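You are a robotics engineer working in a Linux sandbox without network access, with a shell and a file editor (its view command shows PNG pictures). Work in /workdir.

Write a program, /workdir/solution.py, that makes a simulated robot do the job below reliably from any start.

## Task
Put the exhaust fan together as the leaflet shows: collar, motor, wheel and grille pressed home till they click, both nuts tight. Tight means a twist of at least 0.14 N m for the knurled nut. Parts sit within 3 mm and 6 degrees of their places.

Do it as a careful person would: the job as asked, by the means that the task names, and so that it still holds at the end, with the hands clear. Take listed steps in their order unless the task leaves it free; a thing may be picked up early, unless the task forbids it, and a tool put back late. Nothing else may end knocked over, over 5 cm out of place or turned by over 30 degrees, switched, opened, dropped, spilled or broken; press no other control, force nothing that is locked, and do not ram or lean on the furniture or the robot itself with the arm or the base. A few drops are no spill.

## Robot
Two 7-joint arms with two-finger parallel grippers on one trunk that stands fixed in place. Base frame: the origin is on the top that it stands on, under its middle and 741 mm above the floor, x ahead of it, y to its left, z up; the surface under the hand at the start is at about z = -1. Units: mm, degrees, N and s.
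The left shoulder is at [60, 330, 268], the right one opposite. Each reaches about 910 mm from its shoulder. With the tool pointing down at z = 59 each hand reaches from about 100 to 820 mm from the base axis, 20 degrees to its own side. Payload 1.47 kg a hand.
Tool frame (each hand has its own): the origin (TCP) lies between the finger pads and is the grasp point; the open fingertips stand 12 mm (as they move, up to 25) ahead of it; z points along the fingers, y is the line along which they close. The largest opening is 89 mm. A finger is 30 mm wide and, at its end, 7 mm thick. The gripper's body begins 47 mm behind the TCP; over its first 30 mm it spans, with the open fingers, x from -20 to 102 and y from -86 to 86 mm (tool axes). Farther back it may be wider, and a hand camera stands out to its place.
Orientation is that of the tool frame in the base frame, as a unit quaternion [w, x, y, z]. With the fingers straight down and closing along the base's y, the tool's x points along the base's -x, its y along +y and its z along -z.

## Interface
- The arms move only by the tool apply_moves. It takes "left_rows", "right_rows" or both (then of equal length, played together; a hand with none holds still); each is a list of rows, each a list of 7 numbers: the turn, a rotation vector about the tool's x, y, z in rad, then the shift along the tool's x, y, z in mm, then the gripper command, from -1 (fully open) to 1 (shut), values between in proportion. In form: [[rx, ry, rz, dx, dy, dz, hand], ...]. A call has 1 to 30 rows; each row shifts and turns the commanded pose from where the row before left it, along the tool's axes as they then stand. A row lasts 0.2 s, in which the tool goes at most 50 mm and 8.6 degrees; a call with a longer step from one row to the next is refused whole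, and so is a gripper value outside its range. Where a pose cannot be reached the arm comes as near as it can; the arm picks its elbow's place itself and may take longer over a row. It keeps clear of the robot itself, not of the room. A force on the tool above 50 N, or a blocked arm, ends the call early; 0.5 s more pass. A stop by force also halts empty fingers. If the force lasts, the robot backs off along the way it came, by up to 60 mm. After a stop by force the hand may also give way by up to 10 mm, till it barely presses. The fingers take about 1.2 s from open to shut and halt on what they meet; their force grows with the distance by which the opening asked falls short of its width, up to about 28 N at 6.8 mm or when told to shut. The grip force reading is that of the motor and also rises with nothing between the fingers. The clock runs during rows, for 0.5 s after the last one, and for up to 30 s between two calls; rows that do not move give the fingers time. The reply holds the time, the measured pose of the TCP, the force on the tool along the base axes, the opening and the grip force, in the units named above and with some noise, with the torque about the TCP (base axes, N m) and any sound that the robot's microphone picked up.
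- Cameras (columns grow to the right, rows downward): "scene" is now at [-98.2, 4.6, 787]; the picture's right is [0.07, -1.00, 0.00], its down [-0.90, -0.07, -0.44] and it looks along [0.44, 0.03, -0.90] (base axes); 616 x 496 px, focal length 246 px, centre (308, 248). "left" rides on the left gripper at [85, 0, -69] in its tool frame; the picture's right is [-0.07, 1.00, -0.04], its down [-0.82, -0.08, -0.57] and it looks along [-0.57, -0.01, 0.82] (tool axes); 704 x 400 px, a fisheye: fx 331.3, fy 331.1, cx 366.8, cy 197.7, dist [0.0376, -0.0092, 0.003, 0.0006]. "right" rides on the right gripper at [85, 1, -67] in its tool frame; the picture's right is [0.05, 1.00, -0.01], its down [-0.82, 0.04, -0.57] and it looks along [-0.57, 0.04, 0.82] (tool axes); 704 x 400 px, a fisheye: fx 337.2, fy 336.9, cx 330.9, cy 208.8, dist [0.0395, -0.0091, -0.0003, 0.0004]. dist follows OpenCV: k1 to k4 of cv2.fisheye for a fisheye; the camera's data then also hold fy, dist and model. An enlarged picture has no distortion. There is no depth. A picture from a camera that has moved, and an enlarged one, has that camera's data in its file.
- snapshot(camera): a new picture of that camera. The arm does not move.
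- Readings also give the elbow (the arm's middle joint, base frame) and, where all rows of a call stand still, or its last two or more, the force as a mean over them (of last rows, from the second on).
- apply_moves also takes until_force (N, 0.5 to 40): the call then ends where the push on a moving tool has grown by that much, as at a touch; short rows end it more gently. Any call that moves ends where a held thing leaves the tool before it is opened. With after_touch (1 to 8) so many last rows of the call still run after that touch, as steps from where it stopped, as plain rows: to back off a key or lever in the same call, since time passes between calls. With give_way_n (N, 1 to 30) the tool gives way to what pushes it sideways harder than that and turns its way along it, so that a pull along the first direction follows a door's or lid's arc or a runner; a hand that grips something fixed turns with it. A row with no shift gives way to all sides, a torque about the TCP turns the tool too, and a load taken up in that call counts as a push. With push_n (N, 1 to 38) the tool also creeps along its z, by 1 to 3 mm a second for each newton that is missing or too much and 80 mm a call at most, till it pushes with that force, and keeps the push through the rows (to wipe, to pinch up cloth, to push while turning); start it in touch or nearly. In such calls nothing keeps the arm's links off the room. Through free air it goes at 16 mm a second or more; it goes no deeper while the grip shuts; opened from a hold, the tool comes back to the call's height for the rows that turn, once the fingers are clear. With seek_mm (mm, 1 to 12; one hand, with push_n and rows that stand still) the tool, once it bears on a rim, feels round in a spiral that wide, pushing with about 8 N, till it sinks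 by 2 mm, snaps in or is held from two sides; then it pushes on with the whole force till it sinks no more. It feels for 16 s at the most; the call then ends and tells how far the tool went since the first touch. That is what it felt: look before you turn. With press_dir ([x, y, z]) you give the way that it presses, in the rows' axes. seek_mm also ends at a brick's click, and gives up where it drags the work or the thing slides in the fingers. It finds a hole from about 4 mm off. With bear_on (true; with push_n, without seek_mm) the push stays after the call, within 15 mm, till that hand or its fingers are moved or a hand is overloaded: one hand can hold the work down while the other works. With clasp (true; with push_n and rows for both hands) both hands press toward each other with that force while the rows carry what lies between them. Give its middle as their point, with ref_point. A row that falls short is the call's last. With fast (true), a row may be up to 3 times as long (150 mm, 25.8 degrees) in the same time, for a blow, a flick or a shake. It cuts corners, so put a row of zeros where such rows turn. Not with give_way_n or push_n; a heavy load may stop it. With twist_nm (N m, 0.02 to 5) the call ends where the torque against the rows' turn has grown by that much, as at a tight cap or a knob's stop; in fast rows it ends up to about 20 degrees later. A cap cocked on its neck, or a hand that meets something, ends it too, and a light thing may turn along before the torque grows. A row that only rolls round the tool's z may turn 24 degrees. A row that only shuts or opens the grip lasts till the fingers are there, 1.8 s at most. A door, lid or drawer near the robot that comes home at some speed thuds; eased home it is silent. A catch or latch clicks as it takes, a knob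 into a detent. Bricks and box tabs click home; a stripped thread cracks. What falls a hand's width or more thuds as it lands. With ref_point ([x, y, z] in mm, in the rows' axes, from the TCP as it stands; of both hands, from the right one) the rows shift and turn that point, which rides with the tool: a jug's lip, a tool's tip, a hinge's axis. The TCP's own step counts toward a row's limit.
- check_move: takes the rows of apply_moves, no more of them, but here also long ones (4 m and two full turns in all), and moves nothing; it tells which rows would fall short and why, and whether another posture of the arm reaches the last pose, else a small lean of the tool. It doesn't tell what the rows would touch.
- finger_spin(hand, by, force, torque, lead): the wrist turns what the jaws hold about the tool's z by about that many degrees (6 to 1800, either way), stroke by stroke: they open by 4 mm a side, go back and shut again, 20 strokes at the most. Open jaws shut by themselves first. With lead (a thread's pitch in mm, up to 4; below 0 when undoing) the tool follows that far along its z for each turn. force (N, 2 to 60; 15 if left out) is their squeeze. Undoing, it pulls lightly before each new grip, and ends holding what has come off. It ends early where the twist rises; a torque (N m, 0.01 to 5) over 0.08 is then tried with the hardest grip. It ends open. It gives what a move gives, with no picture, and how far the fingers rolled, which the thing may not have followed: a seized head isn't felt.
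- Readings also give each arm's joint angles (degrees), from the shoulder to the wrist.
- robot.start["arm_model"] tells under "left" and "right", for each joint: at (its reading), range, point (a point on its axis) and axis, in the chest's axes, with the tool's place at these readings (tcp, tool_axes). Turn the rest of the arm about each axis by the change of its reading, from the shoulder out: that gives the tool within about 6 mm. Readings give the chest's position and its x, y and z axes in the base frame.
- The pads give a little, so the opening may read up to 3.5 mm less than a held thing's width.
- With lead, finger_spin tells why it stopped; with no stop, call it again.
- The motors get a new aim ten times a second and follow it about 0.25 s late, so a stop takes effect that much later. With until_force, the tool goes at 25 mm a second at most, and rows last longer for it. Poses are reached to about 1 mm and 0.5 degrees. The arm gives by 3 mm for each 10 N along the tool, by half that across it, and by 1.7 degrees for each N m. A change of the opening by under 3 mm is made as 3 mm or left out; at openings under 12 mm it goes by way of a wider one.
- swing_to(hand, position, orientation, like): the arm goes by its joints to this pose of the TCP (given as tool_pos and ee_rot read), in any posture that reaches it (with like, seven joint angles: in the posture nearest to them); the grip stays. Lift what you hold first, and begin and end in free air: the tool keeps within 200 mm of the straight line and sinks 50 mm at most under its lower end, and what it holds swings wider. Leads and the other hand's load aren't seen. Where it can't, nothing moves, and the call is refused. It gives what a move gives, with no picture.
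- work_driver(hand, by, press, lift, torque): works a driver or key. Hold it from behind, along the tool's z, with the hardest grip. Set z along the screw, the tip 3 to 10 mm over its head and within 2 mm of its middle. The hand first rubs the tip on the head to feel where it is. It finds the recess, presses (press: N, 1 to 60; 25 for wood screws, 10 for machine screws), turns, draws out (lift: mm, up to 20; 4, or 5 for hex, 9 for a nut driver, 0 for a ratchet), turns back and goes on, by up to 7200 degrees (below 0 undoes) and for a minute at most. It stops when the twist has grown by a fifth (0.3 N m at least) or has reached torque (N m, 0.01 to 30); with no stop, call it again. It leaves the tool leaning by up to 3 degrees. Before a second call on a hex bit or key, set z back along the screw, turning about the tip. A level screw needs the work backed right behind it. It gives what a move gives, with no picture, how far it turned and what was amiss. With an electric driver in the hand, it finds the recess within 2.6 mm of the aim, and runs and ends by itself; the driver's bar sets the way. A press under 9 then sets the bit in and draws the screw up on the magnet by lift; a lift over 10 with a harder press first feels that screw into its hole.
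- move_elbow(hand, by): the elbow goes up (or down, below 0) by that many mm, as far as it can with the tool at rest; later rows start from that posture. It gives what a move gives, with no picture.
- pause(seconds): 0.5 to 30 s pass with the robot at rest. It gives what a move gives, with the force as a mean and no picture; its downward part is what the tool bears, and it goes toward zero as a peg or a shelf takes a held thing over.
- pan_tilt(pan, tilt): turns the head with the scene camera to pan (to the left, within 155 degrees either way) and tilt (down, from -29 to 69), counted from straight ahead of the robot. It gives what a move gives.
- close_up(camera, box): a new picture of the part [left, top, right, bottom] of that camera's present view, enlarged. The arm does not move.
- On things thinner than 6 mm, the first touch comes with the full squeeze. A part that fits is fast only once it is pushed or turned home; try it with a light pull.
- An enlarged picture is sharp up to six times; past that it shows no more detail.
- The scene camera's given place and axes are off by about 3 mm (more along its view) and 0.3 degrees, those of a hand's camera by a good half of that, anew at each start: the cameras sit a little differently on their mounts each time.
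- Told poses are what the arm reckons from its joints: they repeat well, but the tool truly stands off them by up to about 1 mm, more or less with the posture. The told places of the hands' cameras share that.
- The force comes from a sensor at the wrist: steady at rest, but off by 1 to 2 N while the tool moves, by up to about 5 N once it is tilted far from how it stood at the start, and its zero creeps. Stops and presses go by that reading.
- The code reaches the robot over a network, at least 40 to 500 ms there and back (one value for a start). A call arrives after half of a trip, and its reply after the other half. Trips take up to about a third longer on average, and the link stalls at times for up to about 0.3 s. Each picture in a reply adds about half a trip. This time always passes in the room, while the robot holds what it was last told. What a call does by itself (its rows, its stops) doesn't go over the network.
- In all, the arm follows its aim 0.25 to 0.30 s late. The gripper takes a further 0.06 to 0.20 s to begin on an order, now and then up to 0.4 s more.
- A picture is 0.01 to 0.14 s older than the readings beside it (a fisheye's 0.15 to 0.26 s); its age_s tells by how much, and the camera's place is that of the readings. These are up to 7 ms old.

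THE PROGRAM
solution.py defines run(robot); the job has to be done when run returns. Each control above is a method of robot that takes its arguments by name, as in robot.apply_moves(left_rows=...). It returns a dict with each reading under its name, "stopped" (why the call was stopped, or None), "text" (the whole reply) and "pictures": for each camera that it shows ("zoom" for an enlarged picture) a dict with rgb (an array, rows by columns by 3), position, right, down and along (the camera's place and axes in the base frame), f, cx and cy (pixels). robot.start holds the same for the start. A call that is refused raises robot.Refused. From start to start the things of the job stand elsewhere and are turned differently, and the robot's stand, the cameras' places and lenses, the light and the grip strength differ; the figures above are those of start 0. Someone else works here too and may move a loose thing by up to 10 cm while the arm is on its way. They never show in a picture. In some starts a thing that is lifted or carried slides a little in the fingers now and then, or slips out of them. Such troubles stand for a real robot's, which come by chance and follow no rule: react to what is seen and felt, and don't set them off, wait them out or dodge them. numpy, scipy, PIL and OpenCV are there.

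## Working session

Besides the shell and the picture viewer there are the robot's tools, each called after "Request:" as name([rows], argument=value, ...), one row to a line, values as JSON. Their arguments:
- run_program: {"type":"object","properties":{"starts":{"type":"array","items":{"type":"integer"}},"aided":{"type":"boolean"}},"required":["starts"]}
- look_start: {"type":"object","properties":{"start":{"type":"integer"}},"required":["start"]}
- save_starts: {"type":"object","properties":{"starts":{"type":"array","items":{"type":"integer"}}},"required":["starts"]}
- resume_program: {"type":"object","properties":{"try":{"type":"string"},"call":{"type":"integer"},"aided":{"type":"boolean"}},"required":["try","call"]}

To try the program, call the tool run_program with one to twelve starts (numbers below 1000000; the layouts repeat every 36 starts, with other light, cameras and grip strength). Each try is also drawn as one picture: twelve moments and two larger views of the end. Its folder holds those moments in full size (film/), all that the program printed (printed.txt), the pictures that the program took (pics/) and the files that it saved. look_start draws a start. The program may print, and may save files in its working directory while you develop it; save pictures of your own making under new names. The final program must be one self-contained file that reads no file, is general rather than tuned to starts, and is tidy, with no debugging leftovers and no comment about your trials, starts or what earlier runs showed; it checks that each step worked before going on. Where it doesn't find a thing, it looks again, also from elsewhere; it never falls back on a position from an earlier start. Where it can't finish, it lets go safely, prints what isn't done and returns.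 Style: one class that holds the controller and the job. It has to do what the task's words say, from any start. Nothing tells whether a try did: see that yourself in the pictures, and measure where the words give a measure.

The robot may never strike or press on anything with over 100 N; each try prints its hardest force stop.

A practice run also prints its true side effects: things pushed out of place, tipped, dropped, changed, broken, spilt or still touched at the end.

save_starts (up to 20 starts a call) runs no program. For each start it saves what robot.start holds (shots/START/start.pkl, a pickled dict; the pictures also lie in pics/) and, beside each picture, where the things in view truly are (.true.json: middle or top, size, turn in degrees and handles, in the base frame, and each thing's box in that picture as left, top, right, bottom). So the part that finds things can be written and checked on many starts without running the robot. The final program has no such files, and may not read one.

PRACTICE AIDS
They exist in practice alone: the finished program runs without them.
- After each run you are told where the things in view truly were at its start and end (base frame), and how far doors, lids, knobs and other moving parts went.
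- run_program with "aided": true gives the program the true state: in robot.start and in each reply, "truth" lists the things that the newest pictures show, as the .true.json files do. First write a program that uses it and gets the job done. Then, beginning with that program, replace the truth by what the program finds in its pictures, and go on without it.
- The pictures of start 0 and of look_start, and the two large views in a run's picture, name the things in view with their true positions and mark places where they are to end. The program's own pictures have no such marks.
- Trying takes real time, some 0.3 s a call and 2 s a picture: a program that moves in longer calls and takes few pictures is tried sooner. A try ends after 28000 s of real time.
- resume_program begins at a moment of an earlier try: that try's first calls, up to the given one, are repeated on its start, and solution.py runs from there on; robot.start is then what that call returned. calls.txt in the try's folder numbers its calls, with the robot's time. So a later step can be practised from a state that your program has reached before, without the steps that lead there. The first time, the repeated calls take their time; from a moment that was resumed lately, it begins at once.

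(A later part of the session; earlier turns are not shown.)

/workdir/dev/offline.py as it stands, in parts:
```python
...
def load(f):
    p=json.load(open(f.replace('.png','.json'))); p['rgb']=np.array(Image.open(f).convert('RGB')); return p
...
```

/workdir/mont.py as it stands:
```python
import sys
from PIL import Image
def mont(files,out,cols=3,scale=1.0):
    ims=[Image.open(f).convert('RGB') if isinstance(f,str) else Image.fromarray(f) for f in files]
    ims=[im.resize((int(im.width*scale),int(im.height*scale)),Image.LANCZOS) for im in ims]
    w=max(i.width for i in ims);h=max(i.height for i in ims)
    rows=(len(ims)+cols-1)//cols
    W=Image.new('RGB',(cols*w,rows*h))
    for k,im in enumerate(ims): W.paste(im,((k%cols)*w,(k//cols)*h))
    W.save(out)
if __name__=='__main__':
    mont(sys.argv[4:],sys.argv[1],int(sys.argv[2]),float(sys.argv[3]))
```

Request:
run_program(starts=[39,45,49,51,52,53,54,55])

```text
start 39: the program ran to its end; ended at 1035 s after 423 calls; force stops 0; side effects: none; picture: runs/030_start39/film.png
truly, at the start (base frame, mm): fan housing middle [174.0, 97.0, 53.0], turned 80.0 degrees; damper flap middle [255.0, -284.0, 51.0], turned -72.0 degrees; inlet plate middle [527.0, -207.0, 11.0], turned 128.0 degrees; duct collar middle [55.0, 473.0, 33.0], turned 68.0 degrees; fan motor middle [311.0, 338.0, 27.0], turned -50.0 degrees; blower wheel middle [171.0, -142.0, 22.0], turned 170.0 degrees; knurled nut middle [348.0, 57.0, 8.0], turned 5.0 degrees; knurled nut middle [399.0, 190.0, 8.0], turned 48.0 degrees; fan grille middle [288.0, 566.0, 27.0], turned 75.0 degrees; leaflet middle [609.0, 242.0, 132.0], turned -87.0 degrees; slotted block middle [255.0, -285.0, 17.0], turned -72.0 degrees
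truly, at the end (base frame, mm): fan housing middle [219.0, 91.0, 53.0], turned 81.0 degrees; damper flap middle [235.0, 202.0, 59.0], turned -99.0 degrees; inlet plate middle [218.0, 88.0, 106.0], turned 81.0 degrees; duct collar middle [238.0, 215.0, 53.0], turned 81.0 degrees; fan motor middle [218.0, 87.0, 32.0], turned -74.0 degrees; blower wheel middle [218.0, 87.0, 61.0], turned 55.0 degrees; knurled nut middle [206.0, 9.0, 105.0], turned -56.0 degrees; knurled nut middle [230.0, 165.0, 105.0], turned 93.0 degrees; fan grille middle [218.0, 87.0, 117.0], turned -9.0 degrees
The fan is assembled.

start 45: the program ran to its end; ended at 901 s after 414 calls; force stops 0; side effects: none; picture: runs/030_start45/film.png
truly, at the start (base frame, mm): fan housing middle [525.0, -30.0, 45.0], turned 7.0 degrees; damper flap middle [219.0, 150.0, 43.0], turned 170.0 degrees; inlet plate middle [306.0, -103.0, 3.0], turned -166.0 degrees; duct collar middle [909.0, 87.0, 25.0], turned -69.0 degrees; fan motor middle [766.0, 165.0, 19.0], turned 145.0 degrees; blower wheel middle [490.0, 172.0, 14.0], turned -32.0 degrees; knurled nut middle [308.0, 86.0, 0.0], turned 109.0 degrees; knurled nut middle [723.0, 232.0, 0.0], turned -175.0 degrees; fan grille middle [891.0, -192.0, 19.0], turned -10.0 degrees; leaflet middle [539.0, -300.0, 124.0], turned -177.0 degrees; slotted block middle [218.0, 150.0, 9.0], turned 170.0 degrees
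truly, at the end (base frame, mm): fan housing middle [525.0, -30.0, 45.0], turned 7.0 degrees; damper flap middle [638.0, -16.0, 50.0], turned -173.0 degrees; inlet plate middle [521.0, -29.0, 98.0], turned -173.0 degrees; duct collar middle [650.0, -15.0, 44.0], turned 7.0 degrees; fan motor middle [521.0, -30.0, 23.0], turned 167.0 degrees; blower wheel middle [521.0, -30.0, 52.0], turned -40.0 degrees; knurled nut middle [443.0, -40.0, 97.0], turned 139.0 degrees; knurled nut middle [599.0, -21.0, 97.0], turned 171.0 degrees; fan grille middle [521.0, -30.0, 108.0], turned 97.0 degrees
Trying again, as the collar was not between the fingers.
The fan is assembled.

start 49: the program ran to its end; ended at 859 s after 367 calls; force stops 0; side effects: none; picture: runs/030_start49/film.png
truly, at the start (base frame, mm): fan housing middle [326.0, -26.0, 44.0], turned 94.0 degrees; damper flap middle [165.0, -431.0, 42.0], turned -97.0 degrees; inlet plate middle [456.0, -315.0, 2.0], turned -176.0 degrees; duct collar middle [250.0, -314.0, 24.0], turned 8.0 degrees; fan motor middle [141.0, 155.0, 18.0], turned 132.0 degrees; blower wheel middle [218.0, 324.0, 13.0], turned 7.0 degrees; knurled nut middle [179.0, 17.0, -1.0], turned -40.0 degrees; knurled nut middle [137.0, -4.0, -1.0], turned 111.0 degrees; fan grille middle [458.0, 352.0, 18.0], turned -31.0 degrees; leaflet middle [678.0, -43.0, 123.0], turned -87.0 degrees
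truly, at the end (base frame, mm): fan housing middle [326.0, -25.0, 44.0], turned 94.0 degrees; damper flap middle [317.0, 88.0, 50.0], turned -86.0 degrees; inlet plate middle [327.0, -29.0, 97.0], turned -86.0 degrees; duct collar middle [317.0, 100.0, 43.0], turned 94.0 degrees; fan motor middle [326.0, -29.0, 22.0], turned 44.0 degrees; blower wheel middle [326.0, -29.0, 52.0], turned 11.0 degrees; knurled nut middle [332.0, -108.0, 96.0], turned -161.0 degrees; knurled nut middle [320.0, 49.0, 96.0], turned 179.0 degrees; fan grille middle [326.0, -29.0, 108.0], turned 4.0 degrees
The fan is assembled.

start 51: the program ran to its end; ended at 1083 s after 480 calls; force stops 0; side effects: none; picture: runs/030_start51/film.png
truly, at the start (base frame, mm): fan housing middle [307.0, 135.0, 50.0], turned 79.0 degrees; damper flap middle [268.0, -308.0, 48.0], turned -46.0 degrees; inlet plate middle [457.0, -225.0, 8.0], turned -78.0 degrees; duct collar middle [102.0, -179.0, 30.0], turned 146.0 degrees; fan motor middle [509.0, 199.0, 24.0], turned 109.0 degrees; blower wheel middle [198.0, 487.0, 19.0], turned -158.0 degrees; knurled nut middle [206.0, 357.0, 5.0], turned 85.0 degrees; knurled nut middle [376.0, -60.0, 5.0], turned -158.0 degrees; fan grille middle [401.0, 525.0, 24.0], turned 23.0 degrees; leaflet middle [658.0, 117.0, 129.0], turned -87.0 degrees
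truly, at the end (base frame, mm): fan housing middle [305.0, 137.0, 50.0], turned 80.0 degrees; damper flap middle [323.0, 248.0, 56.0], turned 81.0 degrees; inlet plate middle [305.0, 133.0, 103.0], turned -99.0 degrees; duct collar middle [326.0, 260.0, 50.0], turned 80.0 degrees; fan motor middle [304.0, 133.0, 29.0], turned 159.0 degrees; blower wheel middle [304.0, 133.0, 58.0], turned 118.0 degrees; knurled nut middle [291.0, 55.0, 102.0], turned -26.0 degrees; fan grille middle [304.0, 133.0, 114.0], turned -10.0 degrees
Trying again, as the fingers did not get to the collar.
Trying again, as the flap did not go into its guide.
Trying again, as the flap did not go into its guide.
Trying again, as the nut 2 is not in its guide.
The fan is assembled.

start 52: the program ran to its end; ended at 838 s after 406 calls; force stops 0; side effects: none; picture: runs/030_start52/film.png
truly, at the start (base frame, mm): fan housing middle [289.0, 308.0, 51.0], turned -6.0 degrees; damper flap middle [183.0, -182.0, 49.0], turned -144.0 degrees; inlet plate middle [416.0, -181.0, 9.0], turned 8.0 degrees; duct collar middle [170.0, -42.0, 31.0], turned -151.0 degrees; fan motor middle [476.0, 327.0, 25.0], turned -96.0 degrees; blower wheel middle [66.0, 507.0, 20.0], turned -112.0 degrees; knurled nut middle [308.0, 8.0, 6.0], turned 15.0 degrees; knurled nut middle [255.0, 142.0, 6.0], turned 35.0 degrees; fan grille middle [478.0, 552.0, 25.0], turned -95.0 degrees; leaflet middle [673.0, 176.0, 130.0], turned -92.0 degrees
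truly, at the end (base frame, mm): fan housing middle [289.0, 308.0, 51.0], turned -6.0 degrees; damper flap middle [402.0, 296.0, 56.0], turned 174.0 degrees; inlet plate middle [286.0, 308.0, 104.0], turned -6.0 degrees; duct collar middle [414.0, 294.0, 50.0], turned -6.0 degrees; fan motor middle [285.0, 309.0, 29.0], turned -147.0 degrees; blower wheel middle [285.0, 309.0, 58.0], turned -178.0 degrees; knurled nut middle [207.0, 317.0, 108.0], turned -50.0 degrees; knurled nut middle [364.0, 300.0, 103.0], turned 105.0 degrees; fan grille middle [478.0, 552.0, 25.0], turned -95.0 degrees
Trying again, as no hand reaches the place.
Trying again, as no hand reaches the place.
Trying again, as no hand reaches the place.
Trying again, as no hand reaches the place.
Trying again, as no hand reaches the place.
Trying again, as no hand reaches the place.
Stopped, as the nut 2 could not be fitted. Not done: nut 2, grille.

start 53: the program ran to its end; ended at 917 s after 399 calls; force stops 0; side effects: none; picture: runs/030_start53/film.png
truly, at the start (base frame, mm): fan housing middle [398.0, 94.0, 47.0], turned 48.0 degrees; damper flap middle [187.0, -264.0, 45.0], turned -124.0 degrees; inlet plate middle [414.0, -234.0, 5.0], turned 117.0 degrees; duct collar middle [192.0, -139.0, 27.0], turned 85.0 degrees; fan motor middle [133.0, 165.0, 21.0], turned 60.0 degrees; blower wheel middle [276.0, 355.0, 16.0], turned 17.0 degrees; knurled nut middle [27.0, -86.0, 2.0], turned -179.0 degrees; knurled nut middle [116.0, -9.0, 2.0], turned -27.0 degrees; fan grille middle [454.0, 341.0, 21.0], turned -10.0 degrees; leaflet middle [659.0, 80.0, 126.0], turned -97.0 degrees; slotted block middle [186.0, -265.0, 11.0], turned -124.0 degrees
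truly, at the end (base frame, mm): fan housing middle [399.0, 93.0, 47.0], turned 48.0 degrees; damper flap middle [475.0, 177.0, 52.0], turned 47.0 degrees; inlet plate middle [396.0, 90.0, 100.0], turned 48.0 degrees; duct collar middle [483.0, 186.0, 46.0], turned 47.0 degrees; fan motor middle [396.0, 90.0, 25.0], turned -60.0 degrees; blower wheel middle [396.0, 90.0, 54.0], turned -26.0 degrees; knurled nut middle [343.0, 32.0, 99.0], turned -85.0 degrees; fan grille middle [396.0, 90.0, 111.0], turned -43.0 degrees
The fan is assembled.

start 54: the program ran to its end; ended at 1181 s after 452 calls; force stops 0; side effects: none; picture: runs/030_start54/film.png
truly, at the start (base frame, mm): fan housing middle [320.0, 0.0, 47.0], turned 96.0 degrees; damper flap middle [220.0, -391.0, 46.0], turned -135.0 degrees; inlet plate middle [515.0, -345.0, 5.0], turned 159.0 degrees; duct collar middle [188.0, -259.0, 28.0], turned 24.0 degrees; fan motor middle [134.0, 208.0, 22.0], turned -155.0 degrees; blower wheel middle [242.0, 213.0, 17.0], turned 177.0 degrees; knurled nut middle [469.0, -93.0, 2.0], turned 94.0 degrees; knurled nut middle [168.0, -68.0, 2.0], turned 26.0 degrees; fan grille middle [447.0, 250.0, 22.0], turned -97.0 degrees; slotted block middle [219.0, -392.0, 12.0], turned -135.0 degrees; leaflet middle [657.0, -27.0, 126.0], turned -93.0 degrees
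truly, at the end (base frame, mm): fan housing middle [323.0, 3.0, 47.0], turned 95.0 degrees; damper flap middle [313.0, 115.0, 53.0], turned -85.0 degrees; inlet plate middle [324.0, -2.0, 100.0], turned 95.0 degrees; duct collar middle [312.0, 128.0, 47.0], turned 95.0 degrees; fan motor middle [324.0, -1.0, 26.0], turned -87.0 degrees; blower wheel middle [324.0, -1.0, 55.0], turned 93.0 degrees; knurled nut middle [316.0, 77.0, 99.0], turned 58.0 degrees; knurled nut middle [331.0, -80.0, 99.0], turned 117.0 degrees; fan grille middle [324.0, -1.0, 111.0], turned -84.0 degrees
Trying again, as the flap is not in its guide.
The fan is assembled.

start 55: the program ran to its end; ended at 545 s after 151 calls; force stops 0; side effects: none; picture: runs/030_start55/film.png
truly, at the start (base frame, mm): fan housing middle [319.0, 228.0, 52.0], turned -94.0 degrees; damper flap middle [178.0, -185.0, 50.0], turned -92.0 degrees; inlet plate middle [427.0, -32.0, 10.0], turned 176.0 degrees; duct collar middle [198.0, 451.0, 32.0], turned 19.0 degrees; fan motor middle [63.0, 144.0, 26.0], turned 144.0 degrees; blower wheel middle [178.0, -28.0, 21.0], turned 22.0 degrees; knurled nut middle [180.0, 231.0, 7.0], turned 64.0 degrees; knurled nut middle [281.0, -149.0, 7.0], turned -7.0 degrees; fan grille middle [408.0, 505.0, 26.0], turned -94.0 degrees; leaflet middle [652.0, 245.0, 131.0], turned -87.0 degrees; slotted block middle [178.0, -186.0, 16.0], turned -92.0 degrees
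truly, at the end (base frame, mm): fan housing middle [319.0, 228.0, 52.0], turned -94.0 degrees; damper flap middle [178.0, -185.0, 50.0], turned -92.0 degrees; inlet plate middle [427.0, -32.0, 10.0], turned 176.0 degrees; duct collar middle [281.0, 189.0, 59.0], turned -102.0 degrees; fan motor middle [63.0, 144.0, 26.0], turned 144.0 degrees; blower wheel middle [178.0, -28.0, 21.0], turned 22.0 degrees; knurled nut middle [180.0, 231.0, 7.0], turned 64.0 degrees; knurled nut middle [281.0, -149.0, 7.0], turned -7.0 degrees; fan grille middle [408.0, 505.0, 26.0], turned -94.0 degrees
Trying again, as the collar slipped out of the fingers.
Trying again, as the collar lies where no hand can take it.
Trying again, as the collar lies where no hand can take it.
Trying again, as the collar lies where no hand can take it.
Trying again, as the collar lies where no hand can take it.
Trying again, as the collar lies where no hand can take it.
Stopped, as the collar could not be fitted. Not done: collar, flap, motor, wheel, plate, nut 1, nut 2, grille.
```

```bash
cd /workdir; ./lg 030_start52 170 | grep -v search | sed -n '/nut 2_0/,/nut 2_2/p'; ls runs/030_start52/state*nut2*; python3 mont.py v/a.png 2 0.8 $(ls runs/030_start55/o*collar* | tail -1) $(ls runs/030_start55/pics/*zoom*.png | tail -1)
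```

```text
== state 311 nut 2_0
 PLAN nut 2 right 23 (11, np.int64(8)) 3.0 False
 measure nut 2 0.86/1.00 [308.29 8.43 -2.54] d [-1.41 0.82 -0. -0. -0. -0.01] o056_nut2.jpg
 load nut 2 0.83/0.98 [207.89 315.64 134.26] d [-0.11 -0.21 -0.35 -0.03 -0.39 -0.02] o057_nut2.jpg
 measure housing 0.77/0.51 [286.71 308.07 -2.89] d [ 0.71 0.23 -0.36 -0.01 -0.02 -0.04] o058_housing.jpg
 load nut 2 0.83/0.91 [207.39 315.97 118.72] d [-0.7 -0.07 0.26 -0.02 -0.01 -0.01] o059_nut2.jpg
337 758.4 apply r [206.7,316.9,134.8] F[-0.2,0.5,0.1] w22.8/28.1 uf4 TOUCH
 left [-1.26 0.28 8.43 0.1 0.33 -0.3 ]
338 760.4 apply r [206.3,317.1,132.1] F[-1.01,-1.94,5.47] w22.8/28.2 {'push_n': 8, 'give_way_n': 2}
 left [-1.61 0.52 5.73 0.24 0.22 -0.21]
 measure housing 0.80/0.50 [287.07 308.35 -2.68] d [ 0.33 0.32 0.21 -0.01 -0.02 -0.04] o060_housing.jpg
 measure nut 2 0.80/1.00 [208.59 316.64 101.56] d [ 1.91 -0.09 1.65 -0.38 -0.4 0.17] o061_nut2.jpg
 TROUBLE no hand reaches the place
 cpu 113
== state 344 nut 2_1
 measure housing 0.74/0.62 [286.4 308.21 -2.51] d [-0.65 -0.2 0.17 -0.01 0. -0.17] o062_housing.jpg
 measure nut 2 0.87/1.00 [206.9 317.2 100.21] d [-1.75 0.38 -1.35 0.22 0.09 0. ] o063_nut2.jpg
 TROUBLE no hand reaches the place
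 cpu 114
== state 357 nut 2_2
runs/030_start52/state_311_nut2_0.pkl
runs/030_start52/state_344_nut2_1.pkl
runs/030_start52/state_357_nut2_2.pkl
runs/030_start52/state_369_nut2_3.pkl
runs/030_start52/state_381_nut2_4.pkl
runs/030_start52/state_393_nut2_5.pkl
```

View /workdir/v/a.png

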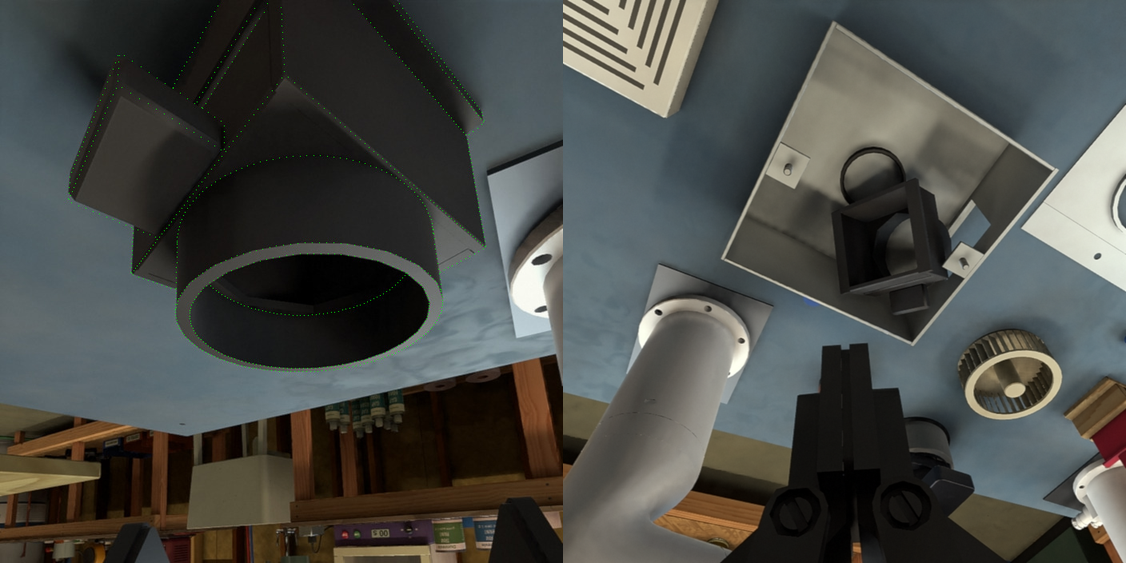

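```bash
cd /workdir && ./lg 030_start51 160 | grep -v search | sed -n '1,/motor_0/p' | cut -c1-150; ./lg 030_start51 160 | grep -v search | sed -n '/nut 2_0/,/grille_0/p'
```

```text
 trim 0.8395472764098177 [-0.22 -0.91 -0.4 -0.04 -0. 0.08]
 trim 0.8582206024342489 [ 2.05 0.73 2.95 -0.11 0.01 0.04]
== state 8 collar_0
 measure housing 0.81/1.00 [306.33 132.12 -3.64] d [ 5.12 0.66 1.33 0.06 -0.05 -0. ] o001_housing.jpg
 PLAN collar left 78 (190, np.int64(0)) 8.6 True
 measure collar 0.80/1.00 [ 143.26 -206.87 -3.67] d [-0.05 6.8 2.48 -0.05 0.01 -0.02] o002_collar.jpg
29 78.2 apply l [130.1,-157.5,50.3] F[0.2,-0.2,0.8] w88.9/0.1 uf6 TOUCH
 TROUBLE the fingers did not get to the collar
 cpu 48
== state 30 collar_1
 PLAN collar right 77.8 (33, np.int64(0)) 8.4 True
 measure collar 0.73/1.00 [ 142.04 -208.71 -3.71] d [-0.04 -2.21 -0.04 -0.24 0.03 0.01] o003_collar.jpg
 load collar 0.71/0.92 [170.29 -83.71 45.21] d [ 0.04 -0.33 -0.85 -0.04 0.05 -0.04] o004_collar.jpg
52 132.8 apply r [199.2,-97.8,54.4] F[0.9,-0.3,1.3] w78.0/27.4 uf3 TOUCH
 PLAN collar right 7.6 (19, np.int64(0)) 0.6 False
 measure collar 0.74/1.00 [169.55 -80.88 -3.63] d [-1.93 1.33 0.01 0.02 0.03 0.15] o005_collar.jpg
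 load collar 0.75/0.91 [325.63 230.49 112.43] d [ 0.11 -0.01 -1.26 0.16 0. -0.27] o006_collar.jpg
 measure housing 0.71/0.54 [305.81 130.95 -3.69] d [-1.25 0.27 -0.05 -0. 0.05 0.09] o007_housing.jpg
 load collar 0.70/0.91 [324.98 227.69 70.83] d [ 0.02 0.2 -0.21 0. -0.03 0. ] o008_collar.jpg
74 172.1 apply r [332.4,266.3,108.0] F[0.0,-0.6,0.7] w9.1/28.2 uf4 TOUCH
 left [-0.04 0.06 1.09 0.08 0.21 0.45]
 measure housing 0.73/0.57 [305.83 130.93 -3.75] d [-0.02 -0.02 -0.07 0.01 0.03 0.16] o009_housing.jpg
 measure collar 0.73/0.91 [324.78 224.48 0.35] d [-0.23 -0.19 0.41 -0.19 0.12 0.21] o010_collar.jpg
 measure housing 0.73/0.58 [305.94 131.16 -3.72] d [ 0.25 -0.06 0.03 0.01 0.02 -0.03] o011_housing.jpg
86 189.1 apply r [328.6,243.6,103.3] F[0.0,-0.7,1.3] w0.0/20.7 uf5 TOUCH
87 191.0 apply r [328.6,244.1,103.2] F[-0.33,-2.07,6.89] w0.0/21.2 {'push_n': 8, 'give_way_n': 2}
88 192.8 apply r [328.6,243.9,103.1] F[-0.84,-3.04,11.79] w0.0/20.5 {'push_n': 13, 'give_way_n': 2}
89 194.7 apply r [328.7,244.0,103.0] F[-0.83,-2.76,16.58] w0.0/20.5 {'push_n': 18, 'give_way_n': 2}
90 196.6 apply r [328.5,244.1,102.1] F[-0.78,-2.96,22.29] w0.0/21.3 {'push_n': 24, 'give_way_n': 2}
91 198.5 apply r [328.5,244.2,101.7] F[-0.81,-2.94,28.35] w0.0/21.0 {'push_n': 30, 'give_way_n': 2} heard: snap
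 measure housing 0.67/0.56 [305.12 128.99 -3.76] d [-2.29 0.38 -0.04 0.02 0.02 0.06] o012_housing.jpg
 measure collar 0.55/0.82 [323.71 223.82 -1.73] d [-1.1 0.54 -1.18 0.18 -1.04 -0.13] o013_collar.jpg
 REL collar 0.7 [ 0.94 0.18 -0.39 0.15 -1.08 -0.15]
== state 96 flap_0
 PLAN flap right 7.6 (6, np.int64(0)) 5.4 False
 measure flap 0.71/1.00 [ 267.33 -306.88 4.24] d [ 6.28 -6.41 -0. 0. 0.01 -0.05] o014_flap.jpg
 load flap 0.75/0.79 [329.96 244.32 116.8 ] d [ 0.66 -1.96 1.24 -1.68 -0.11 0.12] o015_flap.jpg
 measure housing 0.70/0.90 [305.45 130.47 -3.71] d [ 1.52 -0.04 0.05 -0.04 -0.11 -0.01] o016_housing.jpg
 load flap 0.75/0.84 [328.44 245.78 90.31] d [-0.56 -0.07 -0.34 -0.16 0.1 -0.14] o017_flap.jpg
121 240.0 apply r [327.4,245.9,175.1] F[0.3,-0.6,1.1] w8.0/28.0 uf4 TOUCH
 left [-0.23 0.11 66.5 -0.16 0.16 0.07]
122 241.9 apply r [327.4,245.9,175.0] F[-0.51,-1.68,6.49] w8.0/28.1 {'push_n': 8, 'give_way_n': 2}
 left [-0.03 0.13 66.4 -0.15 0.05 0.06]
123 258.8 apply r [327.9,246.9,172.9] F[0.57,-1.67,8.59] w8.0/28.3 {'push_n': 8, 'seek_mm': 3} the right tool went since the first touch: [0.4, 1.0, -
124 260.7 apply r [328.2,246.8,172.7] F[1.07,-1.6,11.26] w8.0/27.9 {'push_n': 12, 'give_way_n': 2}
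 left [ 1.14 0.93 64.1 0.68 -0.04 0.38]
 TROUBLE the flap did not go into its guide
 cpu 76
== state 125 flap_1
 load flap 0.74/0.79 [326.25 246.74 116.18] d [0.13 2.16 0.38 1.41 0.09 0.04] o018_flap.jpg
 measure housing 0.68/0.89 [306.31 131.43 -3.95] d [ 1.11 -0.65 -0.24 -0.03 -0.08 0.66] o019_housing.jpg
 load flap 0.74/0.79 [327.29 246.37 90.98] d [ 0.01 -0.22 0.31 0.02 0.04 -0.01] o020_flap.jpg
141 277.4 apply r [327.0,246.5,173.8] F[0.3,-0.7,1.2] w8.0/27.9 uf4 TOUCH
 left [-0.49 -0.13 65.96 0.16 0.32 -0.2 ]
142 279.3 apply r [327.9,247.3,173.5] F[0.45,-1.82,6.75] w8.0/28.3 {'push_n': 8, 'give_way_n': 2}
 left [ 0.17 -0.12 65.66 0.6 0.49 -0.3 ]
143 296.2 apply r [327.4,247.5,171.9] F[0.56,-1.35,8.64] w8.0/27.8 {'push_n': 8, 'seek_mm': 3} the right tool went since the first touch: [-0.4, 0.4, 
144 298.1 apply r [328.2,247.4,171.6] F[2.53,-2.4,11.33] w8.0/27.8 {'push_n': 12, 'give_way_n': 2}
 left [ 1.25 -0.46 63.76 0.57 -0.07 -2.24]
 TROUBLE the flap did not go into its guide
 cpu 78
 load flap 0.74/0.79 [236.34 -82.05 46.56] d [ 0.32 4.11 0.17 3.1 -0.19 -0.14] o021_flap.jpg
151 312.0 apply r [239.0,-81.0,95.5] F[0.0,-0.5,1.4] w8.0/28.2 uf3 TOUCH
== state 153 flap_2
 measure housing 0.72/1.00 [305.67 132.59 -3.41] d [ 4.73 0.07 0.49 0.05 -0. 0.01] o022_housing.jpg
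 PLAN flap right 31.6 (21, np.int64(3)) 11.7 False
 measure flap 0.85/0.93 [235.36 -77.8 -1.9 ] d [-0.25 3.44 -4.66 0.24 0. -0.01] o023_flap.jpg
 load flap 0.80/0.71 [326.08 249.3 116.54] d [ 0.64 -0.2 0.7 0.09 -0.15 -0.1 ] o024_flap.jpg
 measure housing 0.77/0.48 [305.85 131.27 -3.4 ] d [-1.27 -0.41 0.01 -0. -0. -0.21] o025_housing.jpg
 load flap 0.80/0.70 [326.12 247.07 91.01] d [ 0.27 -0.15 -0.3 0.04 -0.09 -0.03] o026_flap.jpg
186 386.0 apply r [321.1,222.2,123.8] F[0.6,-0.9,0.7] w31.8/27.3 uf4
 left [ 0.01 0.24 26.53 0.03 0.08 -0.05]
 measure housing 0.77/0.40 [305.69 131.38 -3.21] d [ 0.08 0.18 0.19 -0. -0.01 0. ] o027_housing.jpg
 measure flap 0.65/0.62 [326.81 247.03 11.55] d [ -0. -0.67 -26.14 -0.84 0.05 0.23] o028_flap.jpg
 REL flap 0.2 [-0.11 -0.6 0.18 -0.81 0.14 0.18]
== state 192 motor_0
== state 369 nut 2_0
 PLAN nut 2 right 23 (14, np.int64(7)) 4.1 False
 measure nut 2 0.77/1.00 [205.29 356.68 -3.36] d [-1.48 1.15 0. 0. 0. 0. ] o061_nut2.jpg
 load nut 2 0.71/0.96 [291.29 54.24 133.69] d [-0.85 0.53 0.06 0.05 0.24 -0.04] o062_nut2.jpg
 measure housing 0.71/0.86 [304.22 133.58 -2.84] d [1.09 0.85 0.52 0.03 0. 0.15] o063_housing.jpg
 load nut 2 0.75/0.96 [291.73 55.48 117.86] d [-0.04 -0.07 -0.75 -0.02 -0.06 0.01] o064_nut2.jpg
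395 823.9 apply r [290.5,52.2,134.1] F[-0.3,-0.7,1.1] w22.4/27.8 uf4 TOUCH
 left [-0.24 -0.27 7.54 0.33 -0.21 0.15]
396 825.8 apply r [290.4,52.1,131.8] F[-0.21,-1.94,5.48] w22.4/28.3 {'push_n': 8, 'give_way_n': 2}
 left [-0.34 -0.32 5.24 0.23 -0.29 -0.08]
 measure housing 0.71/0.96 [304.67 133.51 -2.93] d [ 0. -0.45 -0.09 0.01 -0. 0.18] o065_housing.jpg
 measure nut 2 0.70/1.00 [292.66 55.4 102.62] d [ 0.73 -0.28 3.25 -0.6 0.08 0.28] o066_nut2.jpg
 TROUBLE the nut 2 is not in its guide
 cpu 130
== state 402 nut 2_1
 measure housing 0.73/0.56 [305.95 133.67 -3.04] d [ 0.35 -1.24 -0.11 0.01 -0. -0.01] o067_housing.jpg
 measure nut 2 0.80/1.00 [293.93 55.55 101.87] d [ 0.91 -0.89 -0.76 0.25 0.23 -0.02] o068_nut2.jpg
 measure housing 0.77/0.56 [305.69 133.53 -3.21] d [-0.18 0.23 -0.17 0.01 -0.01 0.06] o069_housing.jpg
421 918.5 finge l [290.9,54.7,127.5] F[-0.43,0.06,-0.12] w34.3/0.0 {'by': 1800, 'lead': 1.0, 'torque': 0.22} fingers rolled: 1200.0 strokes: 7
422 979.8 finge l [290.6,55.5,124.9] F[-0.19,-0.42,-0.07] w34.3/0.1 {'by': 1800, 'lead': 1.0, 'torque': 0.22} fingers rolled: 900.0 strokes: 6
423 1002.0 finge l [290.6,54.5,125.0] F[-0.01,-0.4,0.06] w34.3/0.1 {'by': 1800, 'lead': 1.0, 'torque': 0.22} fingers rolled: 63.0 strokes: 3 stopped: the twist 
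 measure housing 0.78/0.84 [304.16 132.46 -3.1 ] d [-1.29 1.35 0.11 -0.01 0.06 -0.81] o070_housing.jpg
 measure nut 2 0.84/0.79 [291.16 54.57 92.84] d [-2.49 1.54 -9.03 -0.17 0.09 -0.75] o071_nut2.jpg
 REL nut 2 0 [ 0. -0.02 -1.09 -0.3 0.05 0. ]
== state 429 grille_0
```

```bash
cd /workdir && grep -h "^12[1-4] \|^14[1-4] " runs/030_start51/log.txt | cut -c1-100; for r in runs/02[89]_* runs/030_*; do awk -v r=${r#runs/} '/== state/{s=$4 $5} /seek_mm/{print r, s, prev; f=1} /left \[/{prev=$0; if(f){print "    ->",$0; f=0}}' $r/log.txt; done | sed 's/  */ /g'; cat runs/02[89]_*/log.txt runs/030_*/log.txt | grep -c "left \["; cat runs/02[89]_*/log.txt runs/030_*/log.txt | grep TROUBLE | sort | uniq -c | sort -rn
```

```text
121 240.0 apply r [327.4,245.9,175.1] F[0.3,-0.6,1.1] T[0.05,0.04,-0.01] w8.0/28.0 {'until_force': 4
122 241.9 apply r [327.4,245.9,175.0] F[-0.51,-1.68,6.49] T[-0.06,0.13,-0.06] w8.0/28.1 {'push_n': 8
123 258.8 apply r [327.9,246.9,172.9] F[0.57,-1.67,8.59] T[0.06,0.18,-0.09] w8.0/28.3 {'push_n': 8, 
124 260.7 apply r [328.2,246.8,172.7] F[1.07,-1.6,11.26] T[-0.01,0.32,0.03] w8.0/27.9 {'push_n': 12,
141 277.4 apply r [327.0,246.5,173.8] F[0.3,-0.7,1.2] T[0.05,0.07,-0.01] w8.0/27.9 {'until_force': 4
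142 279.3 apply r [327.9,247.3,173.5] F[0.45,-1.82,6.75] T[0.0,0.2,0.02] w8.0/28.3 {'push_n': 8, 'pr
143 296.2 apply r [327.4,247.5,171.9] F[0.56,-1.35,8.64] T[-0.06,0.07,0.3] w8.0/27.8 {'push_n': 8, '
144 298.1 apply r [328.2,247.4,171.6] F[2.53,-2.4,11.33] T[0.0,0.23,0.22] w8.0/27.8 {'push_n': 12, '
028_start43 flap_0 left [-1.83 1.26 66.2 0.82 0.05 0.41]
 -> left [-1.09 0.6 63.67 0.39 0.35 -0.35]
028_start43 flap_1 left [-1.58 -0.16 66.9 0.3 0.07 -0.07]
 -> left [-2.38 -0.97 63.49 0.15 -0.24 -0.82]
028_start57 nut1_1 left [ 0.03 0.4 9.72 -0.54 -0.31 -0.07]
 -> left [ 2.46 -2.09 9.89 0.01 -0. -0.72]
028_start57 nut1_2 left [ 0.11 0.17 9.05 0.52 -0.38 -0.21]
 -> left [-0.63 3.19 9.18 0.51 -0.17 -1.08]
028_start57 nut1_3 left [ 1.37 -0.34 18.06 0.04 -0.58 -0.22]
 -> left [ 3.29 1.93 16.09 0.27 0.37 -0.91]
029_start36 flap_0 left [ 1.61 -1.33 64.08 -0.82 -0.08 -0.27]
 -> left [-5.21 6.72 -1.47 1.24 0.73 -1.29]
030_start51 flap_0 left [-0.03 0.13 66.4 -0.15 0.05 0.06]
 -> left [ 1.14 0.93 64.1 0.68 -0.04 0.38]
030_start51 flap_1 left [ 0.17 -0.12 65.66 0.6 0.49 -0.3 ]
 -> left [ 1.25 -0.46 63.76 0.57 -0.07 -2.24]
030_start54 flap_0 left [-0.41 -1.15 62.47 -0.58 0.08 -0.47]
 -> left [-0.28 -1.52 7.67 -0.49 -0.46 0.83]
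030_start54 nut1_0 left [-0.79 0.47 9.08 0.32 0.32 0.05]
 -> left [ 0.62 -0.52 5.47 0.21 1.03 0.21]
030_start54 nut2_0 left [ 0. -0.49 8.31 -0.34 0.3 -0.11]
 -> left [ 0.35 -0.21 5.3 -0.28 -0.05 -0.21]
423
     30    TROUBLE the nut 1 lies where no hand can take it
     26    TROUBLE the nut 1 lies another way round
      6    TROUBLE the collar lies where no hand can take it
      6    TROUBLE no hand reaches the place
      5    TROUBLE the collar is not down in its place
      4    TROUBLE the motor lies where no hand can take it
      4    TROUBLE the flap did not go into its guide
      4    TROUBLE swing_to was refused: it found no way there; nothing moved
      3    TROUBLE there is no room to put the nut 1 down
      3    TROUBLE the nut 1 did not go into its guide
      3    TROUBLE the collar slipped out of the fingers
      2    TROUBLE the nut 1 slipped out of the fingers
      1    TROUBLE the plate slipped out of the fingers
      1    TROUBLE the plate sits askew in the fingers
      1    TROUBLE the nut 2 is not in its guide
      1    TROUBLE the nut 1 is no longer where it was
      1    TROUBLE the nut 1 cannot be fitted as it is held
      1    TROUBLE the motor is no longer where it was
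      1    TROUBLE the flap is not in its guide
      1    TROUBLE the fingers did not get to the motor
      1    TROUBLE the fingers did not get to the collar
      1    TROUBLE the collar was not between the fingers
      1    TROUBLE the collar is no longer where it was
```

```bash
cd /workdir && ./lg 030_start54 160 | grep -v search | sed -n '/flap_0/,/motor_0/p' | cut -c1-150; ./lg 030_start45 160 | grep -v search | sed -n '3,/collar_1/p'; grep "^2[0-9] \|^3[0-3] " runs/030_start45/log.txt | tail -5 | cut -c1-120;  python3 mont.py v/a.png 3 0.6 runs/030_start45/o002* runs/030_start45/o003* runs/030_start51/o002*
```

```text
== state 80 flap_0
 PLAN flap right 7.6 (6, np.int64(0)) 6.1 False
 measure flap 0.71/1.00 [ 221.56 -391.47 1.69] d [-1.59 1.61 0. 0. 0.02 -0.26] o013_flap.jpg
 load flap 0.75/0.87 [313.99 111.79 113.52] d [-0.01 -2.49 0.94 -1.48 0.09 0.13] o014_flap.jpg
 measure housing 0.71/0.79 [321.69 -2.39 -5.81] d [ 1.96 0.09 0.5 -0.12 -0.07 0.08] o015_housing.jpg
 load flap 0.76/0.86 [309.02 115.82 89.41] d [ 0.03 -0.81 0.07 -0.19 0.02 0.13] o016_flap.jpg
105 216.9 apply r [307.8,114.9,173.6] F[0.5,-0.4,-0.3] w7.9/27.8 uf4 TOUCH
 left [ 1.54 -0.46 67.15 -0.04 -0.42 -0.43]
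106 219.1 apply r [307.7,113.8,168.9] F[-0.53,-1.49,4.46] w7.9/27.4 {'push_n': 8, 'give_way_n': 2}
 left [-0.41 -1.15 62.47 -0.58 0.08 -0.47]
107 239.8 apply r [308.4,113.0,114.0] F[0.79,-0.79,6.51] w7.9/27.9 {'push_n': 8, 'seek_mm': 3} the right tool went since the first touch: [1.3, -1.3, 
108 242.1 apply r [308.5,113.1,114.1] F[-1.12,-0.09,11.41] w7.9/27.9 {'push_n': 12, 'give_way_n': 2}
 left [-0.28 -1.52 7.67 -0.49 -0.46 0.83]
 measure housing 0.74/0.68 [323.66 -1.73 -5.73] d [ 0.46 -2.03 0.07 -0.05 -0.04 1.21] o017_housing.jpg
 measure flap 0.79/0.80 [316.33 114.23 14.71] d [-0.91 -4.77 -1.68 -1.85 0.43 0.04] o018_flap.jpg
 TROUBLE the flap is not in its guide
 cpu 36
== state 115 flap_1
 measure housing 0.70/0.84 [324.05 -3.18 -5.87] d [-1.49 -0.21 -0.13 0.01 0.05 -0.13] o019_housing.jpg
 measure flap 0.75/0.64 [315.41 112.92 13.73] d [-1.19 1.1 -0.93 -0. 0.65 0.67] o020_flap.jpg
 PLAN flap right 31.6 (24, np.int64(0)) 7.3 False
 measure flap 0.75/0.66 [309.02 113.41 10.46] d [ 1.31 6.42 -2.98 2.3 0.37 -0.23] o021_flap.jpg
 load flap 0.71/0.84 [310.2 113.94 113.46] d [ 1.44 -0.08 -0.26 -0.03 -1.44 -0.01] o022_flap.jpg
 measure housing 0.65/0.59 [322.81 -1.19 -5.94] d [ 2.12 0.99 -0.07 0.03 -0.04 0.06] o023_housing.jpg
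 load flap 0.68/0.84 [307.69 116.65 87.97] d [ 0.43 0.34 -0.59 0.1 -1.1 -0.02] o024_flap.jpg
147 311.6 apply r [308.1,118.3,122.7] F[0.5,-0.2,0.4] w31.9/27.9 uf4 TOUCH
 left [ 0.47 0.21 16.71 0.12 0.01 -0.14]
148 313.8 apply r [308.2,118.3,122.4] F[-0.5,-1.65,6.92] w31.9/28.1 {'push_n': 8, 'give_way_n': 2}
 left [ 0.87 -0.05 16.4 0.02 -0.22 -0.3 ]
 measure housing 0.69/0.72 [322.54 -0.19 -5.93] d [ 1.02 0.15 0.01 0.02 -0.04 -0.19] o025_housing.jpg
 measure flap 0.76/0.66 [308.86 116.4 9.44] d [ -0.18 -0.16 -15.54 0.04 0.55 -0.18] o026_flap.jpg
 REL flap 0.8 [-0.27 0.03 0.77 0.05 0.36 -0.29]
== state 154 motor_0
== state 8 collar_0
 measure housing 0.81/1.00 [520.59 -31.43 -8.55] d [ 1.51 3.07 -3.46 0.04 0.09 -0.04] o001_housing.jpg
 PLAN collar left 75.8 (83, np.int64(0)) 19.0 True
 measure collar 0.82/1.00 [890.58 132.32 -8.59] d [-0.01 -5.16 0.24 -0.3 -0. -0.01] o002_collar.jpg
 RAISED in swing_to swing_to was refused: it found no way there; nothing moved 60.1 [844.5 42.7 275.4] None
 load collar 0.74/0.87 [ 144.21 -164.65 41.39] d [ 0.28 0.55 -0.7 0.06 -0.3 -0.32] o003_collar.jpg
36 71.6 apply l [113.8,-144.2,60.8] F[-0.6,-0.1,0.6] w76.0/26.9 uf3 TOUCH
 PLAN collar left 77.8 (53, np.int64(0)) 11.8 True
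 measure collar 0.69/0.98 [ 143.55 -164.14 -8.65] d [-0.1 0.87 0.07 0.26 -0.01 0. ] o004_collar.jpg
 load collar 0.71/1.00 [ 70.34 -123.32 41.39] d [-0.01 -0.13 -0.05 0.06 -0.03 -0.02] o005_collar.jpg
52 118.3 apply l [108.6,-144.5,12.7] F[-0.4,0.2,1.0] w78.0/27.1 uf3 TOUCH
 PLAN collar left 7.6 (18, np.int64(0)) 1.2 False
 measure collar 0.70/1.00 [ 71.05 -121.88 -8.61] d [-0.13 1.22 -0.06 -0.01 -0.03 -0. ] o006_collar.jpg
 TROUBLE the collar was not between the fingers
 cpu 43
== state 66 collar_1
29 56.9 apply l [900.6,98.4,130.7] F[0.6,-0.4,-1.0] T[0.05,0.04,-0.01] w76.0/27.0  
30 60.1 swing l [844.5,42.7,275.4] q[7,51,19,57,10,29,-33] dq1 w76.0/27.5  
31 62.7 swing l [555.6,-130.9,197.0] q[26,38,11,75,29,63,-81] dq1 w76.0/27.0  
32 65.3 swing l [243.7,-144.7,251.2] q[44,25,3,94,49,96,-129] dq3 w76.0/27.4  
33 66.6 swing l [113.8,-144.0,110.7] q[59,25,1,118,60,74,-143] dq1 w76.0/27.0  
```

View /workdir/v/a.png

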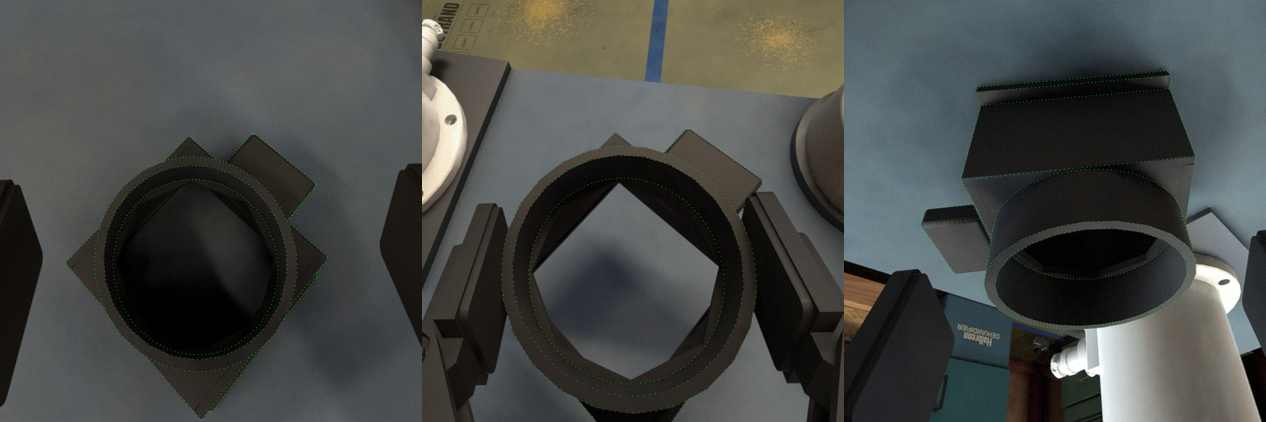

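```bash
cd /workdir && sed -n '/o006_collar/,/TROUBLE/p' runs/030_start45/log.txt | cut -c1-150; for r in runs/02[89]_* runs/030_*; do awk -v r=${r#runs/} '/PLAN flap/{p=$3" "$4" "$5; n=0} /load flap/{n++; if(n==1){sub(/.* d /,""); l=$0}} /left \[/{if(p){print r,p,l,"left",$(NF-3)" "$(NF-4); exit}}' $r/log.txt; done | sed 's/  */ /g; s/_flap.jpg//'; python3 mont.py v/a.png 3 0.7 runs/030_start51/o017* runs/030_start51/o016* runs/030_start54/o016*
```

```text
   measure collar 0.70/1.00 [  71.05 -121.88   -8.61] d [-0.13  1.22 -0.06 -0.01 -0.03 -0.  ] o006_collar.jpg
63 139.8 apply l [109.6,-139.2,100.2] F[-0.3,-0.2,0.3] T[0.01,-0.04,0.01] w22.0/0.0 {'until_force': 6} 
64 141.0 apply l [109.6,-139.2,100.1] F[-0.33,-0.13,0.29] T[0.01,-0.03,0.01] w0.0/22.2  
65 142.2 apply l [109.6,-139.2,100.1] F[-0.35,-0.11,0.3] T[0.01,-0.03,0.01] w22.0/0.0  
   TROUBLE the collar was not between the fingers
028_start37 right 31.6 (23, [-0.41 0.18 0.26 0.04 1. 0.04] o016 left 1.06 0.12
028_start38 left 31.6 (22, [-0.56 -0.53 -0.37 -0.21 -0.05 -0.03] o014 left 1.22 0.28
028_start43 left 7.6 (5, [-0.92 -2.36 -0.06 -1.33 0.58 0.17] o017 left 67.07 1.
028_start57 right 31.6 (23, [-1.35 0. -5.79 -0. 1.25 0.01] o015 left 1.44 -0.16
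028_start71 right 31.6 (24, [-2.43 -0.49 0.64 -0.08 1.2 0.06] o015 left 18.49 -0.93
029_start36 right 31.6 (26, [-3.89 0.05 -0.82 -0.02 1.58 -0.08] o014 left 63.97 -1.06
029_start40 right 31.6 (22, [-1.93 0.05 -5.03 0.02 1.71 -0.03] o016 left 65.24 -0.03
029_start41 left 7.6 (6, [ 0.05 0.31 -1.67 1.49 -0.08 -0.04] o015 left 68.76 0.89
029_start42 right 31.6 (23, [-1.19 -0.09 -0.13 0.01 1.77 -0.04] o012 left 2.1 0.68
029_start44 right 31.6 (23, [-2.52 0.06 0.01 -0.04 1.5 -0.05] o014 left 1.63 1.12
029_start46 left 31.6 (23, [-1.4 -0.23 -0.8 -0.05 1.28 0.09] o014 left -0.29 1.8
029_start47 right 31.6 (23, [-1.01 0.48 0.3 0.09 1.13 0.09] o015 left 2.33 -0.08
029_start48 right 31.6 (24, [ 1.9 -0.23 -0.77 -0.05 -1.85 0.01] o015 left 16.91 0.83
029_start71 right 31.6 (24, [-0.46 -0.8 0.84 -0.27 -0.49 0.01] o015 left 2.38 0.2
030_start39 right 7.6 (6, [-0.34 -0.81 -0.05 -0.32 0.1 0.07] o014 left 65.93 0.54
030_start45 right 31.6 (24, [ 0.15 -0.02 0.28 -0.04 0.72 0.11] o017 left 16.71 0.49
030_start49 right 7.6 (5, [ 0.07 -2.65 -2.48 0.05 -0.05 0.05] o012 left 11.66 -1.34
030_start51 right 7.6 (6, [ 0.66 -1.96 1.24 -1.68 -0.11 0.12] o015 left 66.5 0.11
030_start52 left 31.6 (23, [-0.25 0.01 0.16 -0.04 -0.52 -0.06] o016 left 64.75 -0.44
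030_start53 left 31.6 (22, [-2.87 -0.3 1.49 -0.16 1.77 0.05] o014 left 10.96 -0.01
030_start54 right 7.6 (6, [-0.01 -2.49 0.94 -1.48 0.09 0.13] o014 left 67.15 -0.46
```

View /workdir/v/a.png

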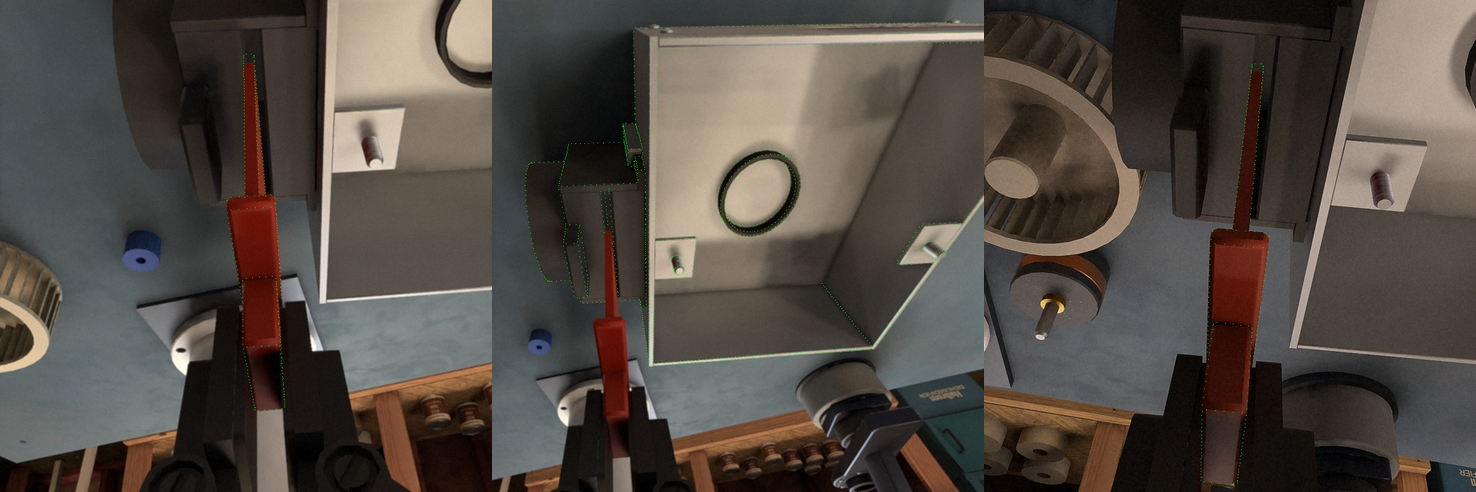

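```bash
cd /workdir && python3 -c "
import json
for t in list(json.load(open('shots/0/pics/000_scene.true.json')).values())[1]:
    print(t['name'],t.get('size'),t['foot_top_z'],t.get('handles'))
" | cut -c1-150; cat dev/pics.py; python3 mont.py v/a.png 2 1.0 runs/030_start51/o023* runs/030_start52/o017*
```

```text
fan housing [198.0, 190.0, 107.0] [-1.0, 106.0] None
damper flap [10.0, 76.0, 88.0] [7.0, 95.0] None
inlet plate [190.0, 190.0, 23.0] [-1.0, 22.0] None
duct collar [68.0, 90.0, 100.0] [-1.0, 67.0] None
fan motor [53.0, 53.0, 56.0] [-1.0, 55.0] None
blower wheel [108.0, 108.0, 46.0] [-1.0, 45.0] None
knurled nut [22.0, 22.0, 17.0] [-1.0, 16.0] None
knurled nut [22.0, 22.0, 17.0] [-1.0, 16.0] None
fan grille [200.0, 200.0, 56.0] [-1.0, 55.0] None
slotted block [50.0, 80.0, 36.0] [-1.0, 35.0] None
leaflet [420.0, 193.0, 265.0] [-1.0, 264.0] None
from dev.offline import *
import re,os
def shots(run,pattern):
    """(tag, raw view, logged xyz, line) for logged overlays"""
    fs=sorted(glob.glob(f'{run}/pics/*zoom.png')); cache=f'{run}/thumbs.npy'
    th=lambda f: np.array(Image.open(f).convert('RGB').resize((16,16),Image.BOX),float)
    T=np.load(cache) if os.path.exists(cache) else np.array([th(f) for f in fs]); np.save(cache,T)
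    for l in open(f'{run}/log.txt'):
        m=re.search(pattern+r'.*?\[(.*?)\].* (o\d+_\w+\.jpg)',l)
        if m:
            k=np.abs(T-th(f'{run}/{m[2]}')).sum((1,2,3)).argmin()
            yield m[2],make_view(load(fs[k]),np.eye(4),[]),np.array(m[1].split(),float),l
```

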